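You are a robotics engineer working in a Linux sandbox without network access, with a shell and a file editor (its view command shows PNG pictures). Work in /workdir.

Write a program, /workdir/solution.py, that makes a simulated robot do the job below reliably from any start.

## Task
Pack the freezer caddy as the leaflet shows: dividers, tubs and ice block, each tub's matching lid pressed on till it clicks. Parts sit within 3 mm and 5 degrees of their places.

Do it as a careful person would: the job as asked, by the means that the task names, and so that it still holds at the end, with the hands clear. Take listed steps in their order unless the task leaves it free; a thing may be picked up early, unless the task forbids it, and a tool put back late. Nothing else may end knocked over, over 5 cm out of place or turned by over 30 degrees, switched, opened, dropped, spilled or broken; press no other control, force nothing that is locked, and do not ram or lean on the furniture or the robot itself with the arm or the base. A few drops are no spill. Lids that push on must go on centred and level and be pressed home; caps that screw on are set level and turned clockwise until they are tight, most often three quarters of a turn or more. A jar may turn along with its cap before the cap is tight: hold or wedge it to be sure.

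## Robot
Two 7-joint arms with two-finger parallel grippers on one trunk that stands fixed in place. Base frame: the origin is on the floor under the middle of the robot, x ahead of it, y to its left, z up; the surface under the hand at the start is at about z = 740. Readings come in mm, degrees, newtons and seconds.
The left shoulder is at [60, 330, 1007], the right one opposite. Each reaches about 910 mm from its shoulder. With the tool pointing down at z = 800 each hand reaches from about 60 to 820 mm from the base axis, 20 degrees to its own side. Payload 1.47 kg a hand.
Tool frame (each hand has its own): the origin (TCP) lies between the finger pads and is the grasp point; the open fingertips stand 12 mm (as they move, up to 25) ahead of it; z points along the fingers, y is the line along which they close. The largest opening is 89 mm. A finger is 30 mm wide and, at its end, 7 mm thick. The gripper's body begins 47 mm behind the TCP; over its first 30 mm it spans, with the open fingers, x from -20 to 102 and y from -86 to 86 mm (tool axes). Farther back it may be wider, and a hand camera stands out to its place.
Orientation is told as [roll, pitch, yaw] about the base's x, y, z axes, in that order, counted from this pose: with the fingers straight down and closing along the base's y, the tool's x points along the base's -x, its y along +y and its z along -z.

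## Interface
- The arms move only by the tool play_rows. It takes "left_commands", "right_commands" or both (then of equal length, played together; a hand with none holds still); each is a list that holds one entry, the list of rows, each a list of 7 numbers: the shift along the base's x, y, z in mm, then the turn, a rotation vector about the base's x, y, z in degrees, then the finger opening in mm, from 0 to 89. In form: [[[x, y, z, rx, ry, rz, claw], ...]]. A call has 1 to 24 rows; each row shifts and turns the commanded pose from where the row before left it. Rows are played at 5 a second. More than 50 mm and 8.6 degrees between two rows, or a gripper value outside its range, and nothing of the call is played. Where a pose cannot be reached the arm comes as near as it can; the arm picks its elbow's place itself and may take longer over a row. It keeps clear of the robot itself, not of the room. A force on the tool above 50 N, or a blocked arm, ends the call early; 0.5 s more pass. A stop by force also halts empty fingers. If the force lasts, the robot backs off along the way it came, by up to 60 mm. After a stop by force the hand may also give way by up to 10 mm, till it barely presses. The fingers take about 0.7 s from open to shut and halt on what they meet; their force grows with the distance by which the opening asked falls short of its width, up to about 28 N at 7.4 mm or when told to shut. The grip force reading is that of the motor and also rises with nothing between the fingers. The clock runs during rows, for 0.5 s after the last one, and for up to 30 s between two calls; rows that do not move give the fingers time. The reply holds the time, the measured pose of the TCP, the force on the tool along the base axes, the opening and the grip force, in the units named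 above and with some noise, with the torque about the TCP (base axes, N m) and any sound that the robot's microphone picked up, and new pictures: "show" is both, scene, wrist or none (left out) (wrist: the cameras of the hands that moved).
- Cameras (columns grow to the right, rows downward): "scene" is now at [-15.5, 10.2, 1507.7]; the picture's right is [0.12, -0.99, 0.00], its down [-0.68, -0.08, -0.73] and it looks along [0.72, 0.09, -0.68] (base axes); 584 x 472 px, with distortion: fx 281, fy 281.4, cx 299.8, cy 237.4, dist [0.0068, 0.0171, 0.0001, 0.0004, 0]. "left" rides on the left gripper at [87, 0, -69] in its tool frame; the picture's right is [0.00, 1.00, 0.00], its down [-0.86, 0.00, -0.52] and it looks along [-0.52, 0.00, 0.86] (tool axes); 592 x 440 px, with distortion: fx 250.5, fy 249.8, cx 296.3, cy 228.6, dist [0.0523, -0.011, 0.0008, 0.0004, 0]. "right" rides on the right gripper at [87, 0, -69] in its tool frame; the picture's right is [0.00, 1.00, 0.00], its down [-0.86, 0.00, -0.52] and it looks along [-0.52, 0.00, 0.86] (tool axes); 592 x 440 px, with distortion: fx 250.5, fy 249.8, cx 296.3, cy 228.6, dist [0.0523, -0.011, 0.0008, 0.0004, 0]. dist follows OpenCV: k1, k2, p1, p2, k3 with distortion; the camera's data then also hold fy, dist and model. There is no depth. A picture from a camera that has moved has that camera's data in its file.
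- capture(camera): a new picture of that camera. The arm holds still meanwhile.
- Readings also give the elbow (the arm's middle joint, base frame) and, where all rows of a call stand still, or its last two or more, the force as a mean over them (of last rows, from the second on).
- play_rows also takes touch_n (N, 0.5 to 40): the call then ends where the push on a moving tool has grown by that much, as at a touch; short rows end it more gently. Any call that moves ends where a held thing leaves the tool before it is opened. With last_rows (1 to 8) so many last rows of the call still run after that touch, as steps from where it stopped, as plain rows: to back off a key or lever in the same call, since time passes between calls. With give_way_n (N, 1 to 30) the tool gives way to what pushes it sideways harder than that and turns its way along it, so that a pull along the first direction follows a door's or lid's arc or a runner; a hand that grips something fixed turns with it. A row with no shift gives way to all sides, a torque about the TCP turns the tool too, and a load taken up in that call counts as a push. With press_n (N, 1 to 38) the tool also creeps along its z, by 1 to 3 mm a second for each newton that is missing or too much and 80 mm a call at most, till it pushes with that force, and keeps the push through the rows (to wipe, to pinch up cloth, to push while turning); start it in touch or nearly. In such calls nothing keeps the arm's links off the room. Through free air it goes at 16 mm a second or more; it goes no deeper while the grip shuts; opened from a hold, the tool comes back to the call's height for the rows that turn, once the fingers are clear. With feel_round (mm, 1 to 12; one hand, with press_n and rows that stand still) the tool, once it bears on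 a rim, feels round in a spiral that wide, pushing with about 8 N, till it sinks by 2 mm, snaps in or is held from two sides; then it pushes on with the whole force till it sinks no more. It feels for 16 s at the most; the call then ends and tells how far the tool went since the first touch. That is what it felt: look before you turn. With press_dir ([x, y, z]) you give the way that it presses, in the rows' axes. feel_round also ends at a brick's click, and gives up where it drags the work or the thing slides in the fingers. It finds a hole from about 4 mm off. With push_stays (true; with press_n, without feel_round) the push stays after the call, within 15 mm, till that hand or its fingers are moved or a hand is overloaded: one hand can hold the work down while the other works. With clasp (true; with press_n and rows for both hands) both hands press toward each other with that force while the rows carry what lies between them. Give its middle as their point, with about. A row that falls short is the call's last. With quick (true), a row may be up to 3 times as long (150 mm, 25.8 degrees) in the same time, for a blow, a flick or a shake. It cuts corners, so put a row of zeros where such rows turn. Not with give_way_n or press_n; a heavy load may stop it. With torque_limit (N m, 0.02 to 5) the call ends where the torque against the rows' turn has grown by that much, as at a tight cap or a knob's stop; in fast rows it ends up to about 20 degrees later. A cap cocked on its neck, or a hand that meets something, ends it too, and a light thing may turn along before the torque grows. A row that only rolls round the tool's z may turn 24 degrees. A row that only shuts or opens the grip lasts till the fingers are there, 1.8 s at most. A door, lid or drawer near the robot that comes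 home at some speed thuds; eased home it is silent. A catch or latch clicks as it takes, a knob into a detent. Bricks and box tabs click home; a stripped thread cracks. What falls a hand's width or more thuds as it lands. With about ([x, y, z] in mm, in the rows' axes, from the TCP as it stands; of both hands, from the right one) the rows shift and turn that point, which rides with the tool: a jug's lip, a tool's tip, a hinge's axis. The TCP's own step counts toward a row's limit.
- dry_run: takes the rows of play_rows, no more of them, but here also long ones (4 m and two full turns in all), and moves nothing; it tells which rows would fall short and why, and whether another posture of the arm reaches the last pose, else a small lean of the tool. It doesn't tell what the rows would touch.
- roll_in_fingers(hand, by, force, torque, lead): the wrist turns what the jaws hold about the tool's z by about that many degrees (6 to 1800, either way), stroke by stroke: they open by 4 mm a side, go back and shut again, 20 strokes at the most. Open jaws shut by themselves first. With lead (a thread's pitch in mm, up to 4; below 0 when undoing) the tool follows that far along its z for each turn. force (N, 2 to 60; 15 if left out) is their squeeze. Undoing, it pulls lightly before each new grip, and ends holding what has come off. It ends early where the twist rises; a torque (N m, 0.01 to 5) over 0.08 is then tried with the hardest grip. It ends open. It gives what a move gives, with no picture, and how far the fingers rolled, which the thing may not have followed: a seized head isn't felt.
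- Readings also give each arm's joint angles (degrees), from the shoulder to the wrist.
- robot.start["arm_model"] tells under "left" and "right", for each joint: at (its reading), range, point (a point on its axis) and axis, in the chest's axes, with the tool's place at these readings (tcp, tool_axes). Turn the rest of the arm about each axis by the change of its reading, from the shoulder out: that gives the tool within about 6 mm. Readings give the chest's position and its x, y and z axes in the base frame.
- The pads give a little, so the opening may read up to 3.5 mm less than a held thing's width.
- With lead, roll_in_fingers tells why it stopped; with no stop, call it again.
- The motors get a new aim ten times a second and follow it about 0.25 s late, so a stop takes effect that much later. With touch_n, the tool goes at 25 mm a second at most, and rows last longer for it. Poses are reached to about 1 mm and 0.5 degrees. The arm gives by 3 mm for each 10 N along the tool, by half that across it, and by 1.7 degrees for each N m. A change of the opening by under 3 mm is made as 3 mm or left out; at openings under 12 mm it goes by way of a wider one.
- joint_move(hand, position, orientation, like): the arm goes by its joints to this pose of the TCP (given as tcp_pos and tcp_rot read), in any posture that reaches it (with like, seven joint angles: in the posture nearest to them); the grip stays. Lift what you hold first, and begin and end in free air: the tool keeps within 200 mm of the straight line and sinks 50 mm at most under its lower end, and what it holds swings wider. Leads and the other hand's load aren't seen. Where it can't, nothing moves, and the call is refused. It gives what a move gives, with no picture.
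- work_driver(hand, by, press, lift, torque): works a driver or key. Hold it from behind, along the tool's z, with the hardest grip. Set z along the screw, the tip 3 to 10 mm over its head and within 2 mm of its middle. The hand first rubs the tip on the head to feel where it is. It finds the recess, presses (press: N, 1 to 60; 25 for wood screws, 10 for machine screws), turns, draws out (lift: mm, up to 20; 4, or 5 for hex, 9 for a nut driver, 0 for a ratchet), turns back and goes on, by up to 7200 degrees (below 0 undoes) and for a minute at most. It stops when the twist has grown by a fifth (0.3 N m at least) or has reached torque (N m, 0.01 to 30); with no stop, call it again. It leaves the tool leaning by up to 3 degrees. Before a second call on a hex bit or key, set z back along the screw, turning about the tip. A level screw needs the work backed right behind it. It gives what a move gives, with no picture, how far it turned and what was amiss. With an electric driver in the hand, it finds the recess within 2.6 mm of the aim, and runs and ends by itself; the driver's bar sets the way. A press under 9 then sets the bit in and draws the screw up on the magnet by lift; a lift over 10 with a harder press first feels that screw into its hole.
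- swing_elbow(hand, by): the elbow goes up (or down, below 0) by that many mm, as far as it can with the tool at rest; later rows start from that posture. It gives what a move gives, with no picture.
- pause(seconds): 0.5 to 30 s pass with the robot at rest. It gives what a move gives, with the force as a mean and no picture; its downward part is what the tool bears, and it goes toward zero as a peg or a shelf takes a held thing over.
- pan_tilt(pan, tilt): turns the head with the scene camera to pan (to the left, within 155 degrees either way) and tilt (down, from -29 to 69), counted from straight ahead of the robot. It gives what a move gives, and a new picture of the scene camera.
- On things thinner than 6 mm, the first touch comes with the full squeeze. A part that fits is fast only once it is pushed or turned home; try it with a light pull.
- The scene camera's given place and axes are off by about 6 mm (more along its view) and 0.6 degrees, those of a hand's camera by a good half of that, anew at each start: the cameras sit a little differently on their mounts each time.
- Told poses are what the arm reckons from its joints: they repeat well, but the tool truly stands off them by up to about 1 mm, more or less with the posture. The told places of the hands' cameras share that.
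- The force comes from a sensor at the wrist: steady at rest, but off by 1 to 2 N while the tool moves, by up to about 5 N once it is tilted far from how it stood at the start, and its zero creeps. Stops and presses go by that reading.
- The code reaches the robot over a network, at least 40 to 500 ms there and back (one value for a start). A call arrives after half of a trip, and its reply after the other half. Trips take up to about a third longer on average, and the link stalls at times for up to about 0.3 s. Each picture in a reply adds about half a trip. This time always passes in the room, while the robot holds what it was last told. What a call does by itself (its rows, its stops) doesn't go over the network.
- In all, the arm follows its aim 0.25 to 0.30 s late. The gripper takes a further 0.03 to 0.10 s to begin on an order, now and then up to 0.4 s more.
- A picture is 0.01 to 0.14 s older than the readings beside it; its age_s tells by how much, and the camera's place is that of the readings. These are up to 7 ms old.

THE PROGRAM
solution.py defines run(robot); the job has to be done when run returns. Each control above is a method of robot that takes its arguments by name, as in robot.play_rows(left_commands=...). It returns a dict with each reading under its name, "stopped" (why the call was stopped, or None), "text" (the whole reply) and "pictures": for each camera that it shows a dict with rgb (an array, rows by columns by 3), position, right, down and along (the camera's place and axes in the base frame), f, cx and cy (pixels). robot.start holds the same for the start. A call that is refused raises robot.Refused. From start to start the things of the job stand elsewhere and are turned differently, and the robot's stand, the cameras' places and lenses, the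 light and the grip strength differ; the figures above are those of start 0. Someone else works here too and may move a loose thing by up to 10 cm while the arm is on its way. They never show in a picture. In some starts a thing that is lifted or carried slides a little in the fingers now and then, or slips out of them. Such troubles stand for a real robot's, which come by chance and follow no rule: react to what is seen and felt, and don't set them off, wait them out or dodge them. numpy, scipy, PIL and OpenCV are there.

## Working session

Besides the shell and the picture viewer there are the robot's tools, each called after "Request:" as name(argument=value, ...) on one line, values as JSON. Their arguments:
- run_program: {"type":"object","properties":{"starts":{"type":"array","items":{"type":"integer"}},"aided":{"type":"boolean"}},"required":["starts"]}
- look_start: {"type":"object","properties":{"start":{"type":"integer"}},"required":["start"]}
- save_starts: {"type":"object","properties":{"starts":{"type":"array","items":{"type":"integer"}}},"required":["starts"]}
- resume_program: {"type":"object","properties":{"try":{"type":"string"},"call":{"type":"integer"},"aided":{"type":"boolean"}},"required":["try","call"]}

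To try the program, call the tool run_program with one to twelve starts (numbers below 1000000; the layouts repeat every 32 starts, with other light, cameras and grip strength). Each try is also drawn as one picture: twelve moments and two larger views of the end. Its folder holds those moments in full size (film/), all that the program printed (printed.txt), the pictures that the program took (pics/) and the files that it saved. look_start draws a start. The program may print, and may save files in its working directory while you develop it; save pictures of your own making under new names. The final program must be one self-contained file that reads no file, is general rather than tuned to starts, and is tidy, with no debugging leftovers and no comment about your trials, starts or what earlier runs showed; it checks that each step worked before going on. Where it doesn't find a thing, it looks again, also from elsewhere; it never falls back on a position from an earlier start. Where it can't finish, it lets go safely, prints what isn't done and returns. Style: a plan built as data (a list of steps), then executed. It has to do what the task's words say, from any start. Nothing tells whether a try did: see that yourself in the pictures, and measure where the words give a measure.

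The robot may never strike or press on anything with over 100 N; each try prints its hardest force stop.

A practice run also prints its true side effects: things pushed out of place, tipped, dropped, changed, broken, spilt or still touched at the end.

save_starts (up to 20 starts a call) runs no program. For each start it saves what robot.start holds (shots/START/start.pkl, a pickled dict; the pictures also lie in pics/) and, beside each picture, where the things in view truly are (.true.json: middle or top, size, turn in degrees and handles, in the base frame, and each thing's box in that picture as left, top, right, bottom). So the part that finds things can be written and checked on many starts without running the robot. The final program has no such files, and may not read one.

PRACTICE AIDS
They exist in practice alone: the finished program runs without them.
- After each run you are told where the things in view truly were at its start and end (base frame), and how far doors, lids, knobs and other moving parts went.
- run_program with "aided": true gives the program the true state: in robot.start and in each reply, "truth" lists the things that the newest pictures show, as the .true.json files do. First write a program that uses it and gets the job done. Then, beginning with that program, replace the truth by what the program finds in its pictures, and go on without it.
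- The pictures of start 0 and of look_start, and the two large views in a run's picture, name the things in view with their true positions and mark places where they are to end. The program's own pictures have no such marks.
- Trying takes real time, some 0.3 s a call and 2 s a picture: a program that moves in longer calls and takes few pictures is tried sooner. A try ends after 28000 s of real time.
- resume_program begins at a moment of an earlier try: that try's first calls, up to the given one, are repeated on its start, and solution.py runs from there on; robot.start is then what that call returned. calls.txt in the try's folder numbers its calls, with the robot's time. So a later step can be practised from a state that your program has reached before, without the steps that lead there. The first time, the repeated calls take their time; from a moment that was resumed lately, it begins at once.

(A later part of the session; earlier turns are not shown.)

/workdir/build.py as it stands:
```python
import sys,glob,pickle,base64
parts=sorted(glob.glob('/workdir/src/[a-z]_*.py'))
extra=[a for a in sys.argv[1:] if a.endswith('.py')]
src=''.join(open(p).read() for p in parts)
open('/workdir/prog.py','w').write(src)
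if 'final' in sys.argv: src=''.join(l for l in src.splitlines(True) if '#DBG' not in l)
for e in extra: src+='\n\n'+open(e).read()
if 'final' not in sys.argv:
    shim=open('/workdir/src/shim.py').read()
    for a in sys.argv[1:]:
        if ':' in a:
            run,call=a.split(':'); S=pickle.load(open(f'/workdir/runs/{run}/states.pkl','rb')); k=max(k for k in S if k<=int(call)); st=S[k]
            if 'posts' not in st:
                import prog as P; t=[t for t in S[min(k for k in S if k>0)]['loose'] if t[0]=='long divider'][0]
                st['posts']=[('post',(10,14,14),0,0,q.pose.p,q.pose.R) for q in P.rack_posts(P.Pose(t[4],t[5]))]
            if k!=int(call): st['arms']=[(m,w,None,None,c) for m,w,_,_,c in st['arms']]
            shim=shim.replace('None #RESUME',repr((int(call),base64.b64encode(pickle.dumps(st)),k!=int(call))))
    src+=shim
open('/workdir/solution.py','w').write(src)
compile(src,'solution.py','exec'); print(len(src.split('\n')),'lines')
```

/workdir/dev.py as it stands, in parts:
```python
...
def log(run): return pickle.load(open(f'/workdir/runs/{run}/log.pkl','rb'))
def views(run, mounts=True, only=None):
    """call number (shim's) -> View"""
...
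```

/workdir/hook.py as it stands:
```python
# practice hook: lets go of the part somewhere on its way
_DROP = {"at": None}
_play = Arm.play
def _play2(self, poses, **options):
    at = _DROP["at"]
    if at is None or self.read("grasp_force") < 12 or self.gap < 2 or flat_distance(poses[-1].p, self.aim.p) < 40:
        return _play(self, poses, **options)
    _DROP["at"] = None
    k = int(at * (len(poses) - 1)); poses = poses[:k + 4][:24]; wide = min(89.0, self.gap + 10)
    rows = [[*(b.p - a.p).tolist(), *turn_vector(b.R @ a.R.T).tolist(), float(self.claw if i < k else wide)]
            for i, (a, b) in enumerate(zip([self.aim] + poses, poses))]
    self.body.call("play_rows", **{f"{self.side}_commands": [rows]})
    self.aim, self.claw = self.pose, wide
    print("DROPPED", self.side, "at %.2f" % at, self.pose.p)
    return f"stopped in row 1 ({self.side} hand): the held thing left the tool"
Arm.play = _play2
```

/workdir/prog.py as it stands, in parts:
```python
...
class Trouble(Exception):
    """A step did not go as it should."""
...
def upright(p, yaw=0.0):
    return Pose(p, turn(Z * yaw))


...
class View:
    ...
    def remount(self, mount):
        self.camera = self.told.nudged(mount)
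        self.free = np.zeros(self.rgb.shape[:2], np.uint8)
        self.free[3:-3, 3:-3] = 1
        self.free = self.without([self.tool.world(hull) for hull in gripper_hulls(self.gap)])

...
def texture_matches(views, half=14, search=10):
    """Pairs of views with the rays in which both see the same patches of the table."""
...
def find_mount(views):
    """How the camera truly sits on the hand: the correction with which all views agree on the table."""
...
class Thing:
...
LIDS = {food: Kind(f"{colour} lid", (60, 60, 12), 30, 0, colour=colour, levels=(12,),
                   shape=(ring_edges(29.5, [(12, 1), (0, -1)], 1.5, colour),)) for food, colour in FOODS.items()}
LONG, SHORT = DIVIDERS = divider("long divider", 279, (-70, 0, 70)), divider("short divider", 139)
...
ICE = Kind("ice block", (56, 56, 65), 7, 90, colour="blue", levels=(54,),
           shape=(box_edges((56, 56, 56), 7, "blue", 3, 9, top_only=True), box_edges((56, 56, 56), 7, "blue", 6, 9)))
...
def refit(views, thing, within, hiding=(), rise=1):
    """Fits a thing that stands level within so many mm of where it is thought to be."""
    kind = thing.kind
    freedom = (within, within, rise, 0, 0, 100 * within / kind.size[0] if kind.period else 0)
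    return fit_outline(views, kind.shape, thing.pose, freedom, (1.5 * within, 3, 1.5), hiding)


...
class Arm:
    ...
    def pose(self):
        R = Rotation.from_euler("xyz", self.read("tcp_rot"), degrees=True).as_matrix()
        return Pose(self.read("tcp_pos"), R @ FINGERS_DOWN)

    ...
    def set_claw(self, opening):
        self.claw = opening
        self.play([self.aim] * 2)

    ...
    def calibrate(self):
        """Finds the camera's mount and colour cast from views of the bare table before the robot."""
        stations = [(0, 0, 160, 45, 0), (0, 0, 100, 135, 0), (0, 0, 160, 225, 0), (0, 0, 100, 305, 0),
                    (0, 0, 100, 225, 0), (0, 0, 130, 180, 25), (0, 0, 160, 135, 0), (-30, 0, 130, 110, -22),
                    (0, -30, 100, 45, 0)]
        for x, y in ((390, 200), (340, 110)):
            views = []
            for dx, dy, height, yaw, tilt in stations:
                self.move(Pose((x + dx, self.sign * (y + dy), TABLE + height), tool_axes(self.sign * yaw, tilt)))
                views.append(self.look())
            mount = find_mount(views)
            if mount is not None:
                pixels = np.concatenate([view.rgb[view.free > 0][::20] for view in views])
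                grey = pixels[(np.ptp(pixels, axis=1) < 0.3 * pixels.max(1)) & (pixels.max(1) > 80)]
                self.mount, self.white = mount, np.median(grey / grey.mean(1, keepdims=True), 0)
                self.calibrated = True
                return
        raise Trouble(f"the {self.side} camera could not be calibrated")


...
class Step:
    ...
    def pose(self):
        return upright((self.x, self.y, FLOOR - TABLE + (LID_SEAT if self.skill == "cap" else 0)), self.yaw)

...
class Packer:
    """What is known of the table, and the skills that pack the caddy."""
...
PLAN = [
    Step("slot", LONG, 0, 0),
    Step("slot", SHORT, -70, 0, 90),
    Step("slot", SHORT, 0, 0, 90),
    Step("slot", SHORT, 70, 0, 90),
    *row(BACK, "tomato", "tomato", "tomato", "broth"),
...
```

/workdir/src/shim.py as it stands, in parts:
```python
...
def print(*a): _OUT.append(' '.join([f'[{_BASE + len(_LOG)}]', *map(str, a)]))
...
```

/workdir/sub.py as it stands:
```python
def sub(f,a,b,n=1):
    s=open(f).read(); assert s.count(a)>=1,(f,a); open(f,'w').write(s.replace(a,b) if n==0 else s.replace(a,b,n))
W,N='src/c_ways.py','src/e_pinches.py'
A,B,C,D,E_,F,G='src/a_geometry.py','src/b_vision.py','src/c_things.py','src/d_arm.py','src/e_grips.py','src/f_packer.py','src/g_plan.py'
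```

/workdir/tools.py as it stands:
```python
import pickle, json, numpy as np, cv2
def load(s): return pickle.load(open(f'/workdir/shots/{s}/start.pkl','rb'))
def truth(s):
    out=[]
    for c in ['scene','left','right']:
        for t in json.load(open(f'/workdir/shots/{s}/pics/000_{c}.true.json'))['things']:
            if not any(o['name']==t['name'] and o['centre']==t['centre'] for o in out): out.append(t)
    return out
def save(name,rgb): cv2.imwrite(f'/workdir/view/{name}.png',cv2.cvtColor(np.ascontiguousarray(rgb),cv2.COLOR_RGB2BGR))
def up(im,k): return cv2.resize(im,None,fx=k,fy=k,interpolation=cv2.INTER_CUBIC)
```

View /workdir/view/a.png

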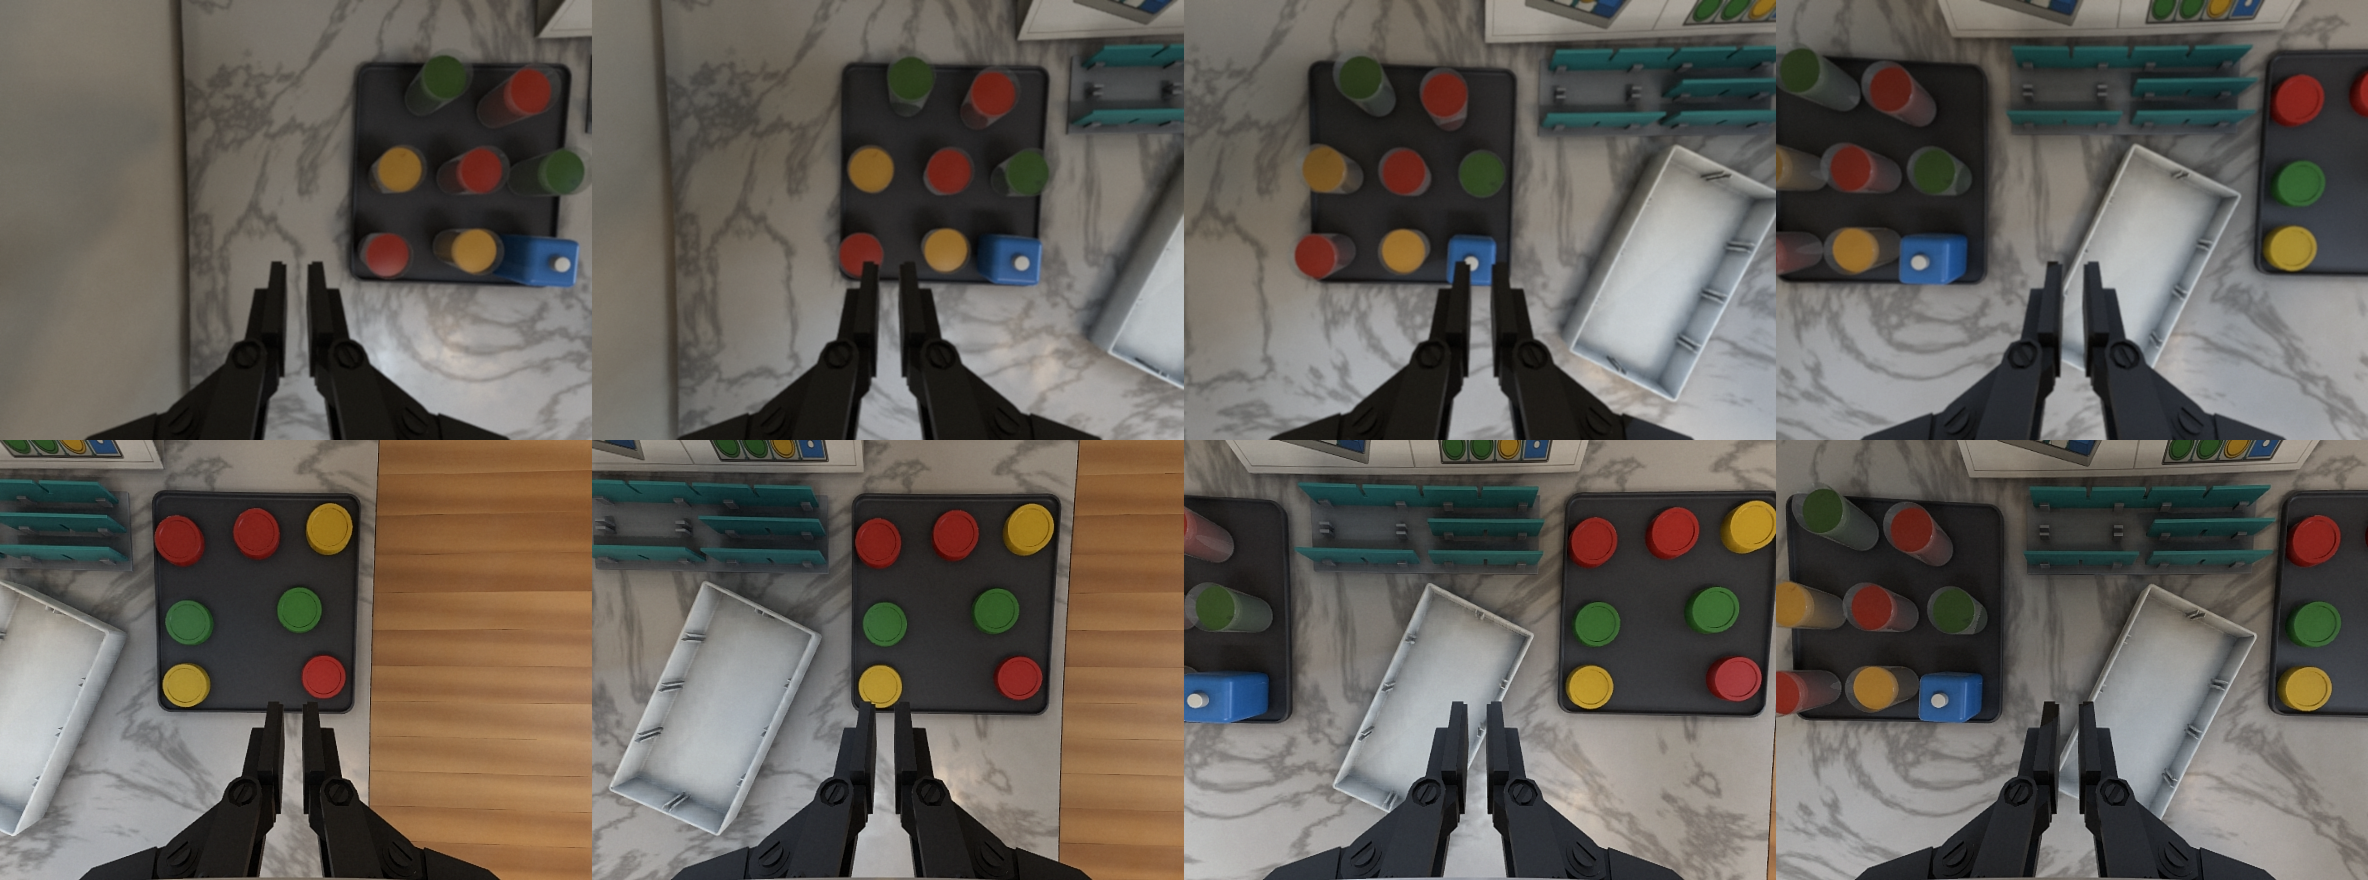

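```bash
cd /workdir && cat > m7c.py <<'E'
import sys
from dev import *
run=sys.argv[1]
V=views(run,only=range(52,61)); L=log(run)
for v in V.values():
    e=L[v.n-1][2]; p=L[v.n-2][2]
    print(v.n,v.side,'age',e['pictures'][v.side].get('age_s'),v.tool.p,np.array(p[v.side+'_tcp_pos']),np.array(e[v.side+'_tcp_rot']),np.array(p[v.side+'_tcp_rot']),e['time'],p['time'],L[v.n-2][0])
    for k,c in ((LIDS['tomato'],(748,-266.2)),(LIDS['spinach'],(643.3,-275.3)),(SHORT,(722,-126.5))):
        f=refit([v],Thing(k,upright((*c,744),90)),6,rise=0.01); print('    ',k.name,f.change[:2],'%.2f'%f.support,f.count)
E
python3 m7c.py 024_start108
```

```text
Traceback (most recent call last):
  File "/workdir/m7c.py", line 7, in <module>
    print(v.n,v.side,'age',e['pictures'][v.side].get('age_s'),v.tool.p,np.array(p[v.side+'_tcp_pos']),np.array(e[v.side+'_tcp_rot']),np.array(p[v.side+'_tcp_rot']),e['time'],p['time'],L[v.n-2][0])
                                                                                                               ~^^^^^^^^^^^^^^^^^^^
KeyError: 'right_tcp_rot'
```

```bash
cd /workdir && sed -i "s/np.array(e\[v.side+'_tcp_rot'\]),//; s/e\['time'\]/e.get('time')/" m7c.py && python3 m7c.py 024_start108; python3 -c "
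from dev import *
L=log('024_start108'); print(L[53][2].keys(), L[53][2]['text']); print(L[52][2]['text'])"
```

```text
54 right age 0.095 [ 554.8 -420.4  987.6] [ 554.8 -420.4  987.6] [ -0.3  28.  180. ] None 107.3 play_rows
     red lid [-2.82 -1.77] 1.00 65
     green lid [-1.8  -1.45] 1.00 66
     short divider [-4.79 -6.93] 1.00 33
56 right age 0.08 [ 555.6 -279.9  988.5] [ 555.6 -279.9  988.5] [   0.2   28.  -179.8] None 109.5 play_rows
     red lid [-2.32  0.26] 1.00 66
     green lid [-1.13  0.46] 1.00 74
     short divider [-3.32 -4.93] 1.00 42
58 right age 0.088 [ 555.2 -120.3  987.7] [ 555.2 -120.3  987.7] [   0.2   27.9 -179.8] None 111.8 play_rows
     red lid [-0.69  2.68] 0.89 57
     green lid [0.06 2.48] 0.94 62
     short divider [-1.89 -2.68] 1.00 43
60 right age 0.096 [555.8  40.1 987.7] [555.8  40.1 987.7] [   0.3   27.8 -179.7] None 114.0 play_rows
     red lid [1.48 4.55] 0.83 53
     green lid [2.38 4.01] 0.97 64
     short divider [ 0.21 -0.69] 1.00 42
dict_keys(['stopped', 'text', 'taken', 'truth', 'pictures', 'view']) taken
time: 107.3
left_tcp_pos: [369.9, 379.6, 999.2]
left_tcp_rot: [0.1, 0.1, 135.0]
left_ft_force: [0.0, -0.3, -0.3]
left_torque: [0.04, -0.01, 0.02]
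left_finger_gap: 9.6
left_grasp_force: 0.0
left_joint angles: [-0.6, -32.4, -7.1, 140.9, -3.9, 71.3, -50.3]
left_elbow: [-53.0, 334.8, 1282.0]
right_tcp_pos: [554.8, -420.4, 987.6]
right_tcp_rot: [-0.3, 28.0, 180.0]
right_ft_force: [-0.2, 0.3, -0.3]
right_torque: [-0.04, -0.03, -0.03]
right_finger_gap: 9.3
right_grasp_force: 0.1
right_joint angles: [17.5, -12.2, -28.6, 135.7, 0.1, 27.6, -12.2]
right_elbow: [51.1, -358.9, 1303.1]
right joints allow a turn about the tool's z of: [200.0, -210.0]
chest position: [0.2, 0.1, 1006.9]
chest axes: [[1.0, 0.0, 0.0], [0.0, 1.0, 0.0], [0.0, 0.0, 1.0]]
head pan, tilt: [-2.9, 52.3]
```

```bash
cd /workdir && cat > m25.py <<'E'
import sys
from dev import *
for run in sys.argv[1:]:
    V=views(run,only=range(0,61)); L=log(run); out=[]
    for side in ('left','right'):
        vs=[v for v in V.values() if v.side==side]
        cal=vs[:9]; sw=vs[9:13]
        for v in vs: v.remount(np.zeros(6))
        m=find_mount(cal); M=texture_matches(cal)
        for v in vs: v.remount(m)
        m2=find_mount(cal+sw); M2=texture_matches(cal+sw)
        out.append(f"{side[0]} n={sum(len(x[2]) for x in M):5d} +{sum(len(x[2]) for x in M2 if x[1]>8):4d} roll {m[5]:5.2f} d={m2-m if m2 is not None else None}")
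    print(run[4:],' '.join(out),flush=True)
E
(python3 m25.py $(ls runs | grep '^022') > /tmp/a1.txt 2>&1 &  python3 m25.py $(ls runs | grep '^024') > /tmp/a2.txt 2>&1; wait); cat /tmp/a1.txt /tmp/a2.txt
```

```text
start32 l n= 1663 + 583 roll  0.57 d=[-0.62 -0.13 -0.92 -0.06  0.19 -0.22] r n= 1281 + 479 roll  0.14 d=[-0.44  0.07  0.05  0.02  0.11 -0.04]
start33 l n= 1064 + 656 roll  0.18 d=[ 0.33  0.02 -0.23 -0.   -0.07 -0.01] r n= 1025 + 444 roll -0.17 d=[ 0.15 -0.07 -0.26 -0.03 -0.02 -0.09]
start34 l n= 1236 + 417 roll  0.06 d=[-0.45 -0.26 -1.   -0.09  0.12 -0.08] r n= 1327 + 425 roll -0.33 d=[-0.7  -0.05 -0.26 -0.02  0.18 -0.08]
start35 l n= 1409 + 497 roll  0.28 d=[-0.2  -0.02 -0.49 -0.02  0.07 -0.09] r n= 1090 + 474 roll  0.25 d=[-0.25 -0.3  -0.37 -0.08  0.06 -0.  ]
start36 l n= 1857 + 585 roll -0.10 d=[-0.29 -0.03 -0.33 -0.01  0.09 -0.1 ] r n= 1377 + 458 roll -0.05 d=[-0.08  0.08 -0.05  0.02  0.04 -0.12]
start37 l n= 1375 + 528 roll -0.16 d=[-0.15 -0.09 -0.79 -0.04  0.05 -0.11] r n=  938 + 482 roll  0.00 d=[ 0.53 -0.32 -0.93 -0.1  -0.13  0.06]
start38 l n= 1438 + 262 roll -0.10 d=[-0.24 -0.06 -0.2  -0.02  0.06 -0.  ] r n= 1135 + 286 roll  0.40 d=[-0.16  0.08  0.36  0.03  0.03  0.01]
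start39 l n=  989 + 263 roll -0.06 d=[-0.03 -0.   -0.15  0.    0.02 -0.06] r n=  946 + 341 roll  0.43 d=[-0.61 -0.1  -0.32 -0.02  0.2  -0.26]
start40 l n= 1227 + 604 roll  0.18 d=[-0.15  0.11 -0.07  0.04  0.06 -0.16] r n=  851 + 335 roll -0.05 d=[ 0.17 -0.05 -0.27 -0.03 -0.03 -0.03]
start41 l n= 1783 + 408 roll -0.10 d=[ 0.46 -0.17 -0.31 -0.05 -0.14  0.13] r n= 1246 + 260 roll  0.33 d=[-0.45  0.06  0.13  0.01  0.14 -0.2 ]
start42 l n= 1518 + 210 roll  0.02 d=[-0.23 -0.24 -0.7  -0.08  0.04  0.09] r n= 1136 + 215 roll  0.16 d=[-0.24  0.04  0.17  0.02  0.05  0.04]
start43 l n=  974 + 316 roll -0.44 d=[ 0.16 -0.23 -0.88 -0.07 -0.04  0.03] r n= 1270 + 770 roll  0.12 d=[-0.15  0.08 -0.31  0.02  0.08 -0.22]
start100 l n= 1936 + 535 roll  0.12 d=[ 0.36 -0.1  -0.3  -0.04 -0.1   0.1 ] r n= 1470 + 487 roll -0.09 d=[ 0.48 -0.18 -0.35 -0.05 -0.13  0.06]
start101 l n= 1431 + 708 roll  0.10 d=[ 0.3   0.01 -0.41 -0.01 -0.07 -0.04] r n=  969 + 366 roll -0.13 d=[ 0.58  0.16  0.22  0.04 -0.17  0.2 ]
start102 l n= 1560 + 322 roll  0.28 d=[-0.11  0.04  0.09  0.01  0.03 -0.04] r n= 1136 + 221 roll -0.03 d=[ 0.19  0.13  0.43  0.04 -0.07  0.14]
start103 l n=  964 + 237 roll -0.00 d=[-0.   -0.14 -0.46 -0.05  0.    0.03] r n=  884 + 443 roll  0.25 d=[-0.7   0.04  0.35  0.02  0.21 -0.26]
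start104 l n= 1067 + 503 roll  0.11 d=[-0.32 -0.02 -0.35 -0.02  0.08 -0.  ] r n=  871 + 334 roll -0.04 d=[-0.22  0.09 -0.31 -0.    0.09 -0.19]
start105 l n= 1712 + 334 roll -0.08 d=[-0.32 -0.32 -0.96 -0.12  0.07  0.08] r n= 1201 + 261 roll -0.06 d=[-0.87 -0.3  -0.21 -0.07  0.24 -0.16]
start106 l n= 1642 + 283 roll -0.39 d=[ 0.13 -0.03 -0.07 -0.01 -0.06  0.16] r n= 1192 + 169 roll -0.08 d=[-0.08 -0.02 -0.03 -0.01  0.02  0.01]
start107 l n=  952 + 309 roll -0.33 d=[ 0.38 -0.29 -0.4  -0.08 -0.11  0.12] r n= 1155 + 473 roll  0.15 d=[-0.13  0.04 -0.03  0.01  0.04 -0.05]
start108 l n= 1049 + 532 roll -0.06 d=[ 0.19  0.21  0.64  0.05 -0.01 -0.15] r n=  942 + 530 roll  0.26 d=[-0.27 -0.19 -0.99 -0.06  0.15 -0.53]
start109 l n= 1851 + 551 roll -0.53 d=[ 0.19 -0.09 -0.4  -0.03 -0.06  0.06] r n= 1345 + 471 roll  0.05 d=[ 0.42 -0.29 -0.43 -0.08 -0.09 -0.11]
start110 l n=  980 + 318 roll -0.32 d=[-0.11 -0.08 -0.65 -0.04  0.02 -0.  ] r n= 1456 + 462 roll  0.05 d=[-0.41  0.03 -0.13  0.01  0.1  -0.02]
start111 l n= 1490 + 666 roll  0.08 d=[-0.62 -0.17 -0.65 -0.04  0.19 -0.3 ] r n=  971 + 435 roll -0.00 d=[-0.05  0.07 -0.07  0.02  0.02 -0.05]
```

```bash
cd /workdir && python3 - <<'E'
from sub import *
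sub(D,"""                    (0, 0, 100, 225, 0), (0, 0, 130, 180, 25), (0, 0, 160, 135, 0), (-30, 0, 130, 110, -22),
                    (0, -30, 100, 45, 0)]""","""                    (0, 0, 100, 225, 0), (0, 0, 130, 180, 25), (0, 170, 160, 135, 0), (0, 0, 160, 135, 0),
                    (0, -150, 160, 135, 0), (-30, 0, 130, 110, -22), (0, -30, 100, 45, 0)]""")
E
cat > exp11.py <<'E'
# practice: drops of tubs, lids and the ice block
ATTEMPTS = 4
_take = Packer.take
_armed = set()
def _take2(self, step):
    arm = _take(self, step)
    rng = np.random.default_rng(int(abs(self.caddy.pose.p[0] * 1e4)) + PLAN.index(step))
    first = step not in _armed
    _armed.add(step)
    if first and rng.random() < {"slot": 0, "cap": 0.3, "stand": 0.6 if step.kind is ICE else 0.22}[step.skill]:
        if rng.random() < 0.35:
            arm.set_claw(min(89.0, arm.gap + 10))
            print("DROPPED", arm.side, "after the lift", arm.pose.p)
            raise Trouble("dropped")
        _DROP["at"] = rng.uniform(0.1, 0.95)
    return arm
Packer.take = _take2
_put = Packer.put_down
def _put2(self):
    _DROP["at"] = None
    return _put(self)
Packer.put_down = _put2
E
python3 build.py hook.py exp11.py; cat r.sh
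```

```text
1886 lines
#!/bin/bash
# recovery lines of a run
grep -E "DROPPED|BLOCKED|SHIFTED|Trouble|EXAMINED|RESCUE|touched|pinched|put down|SLID|Error" runs/$1/out.txt | sed 's/ mm from the caddy.s middle//; s/\([0-9]\.[0-9]\)[0-9]*/\1/g; s/  */ /g' | cut -c1-${2:-190}
```

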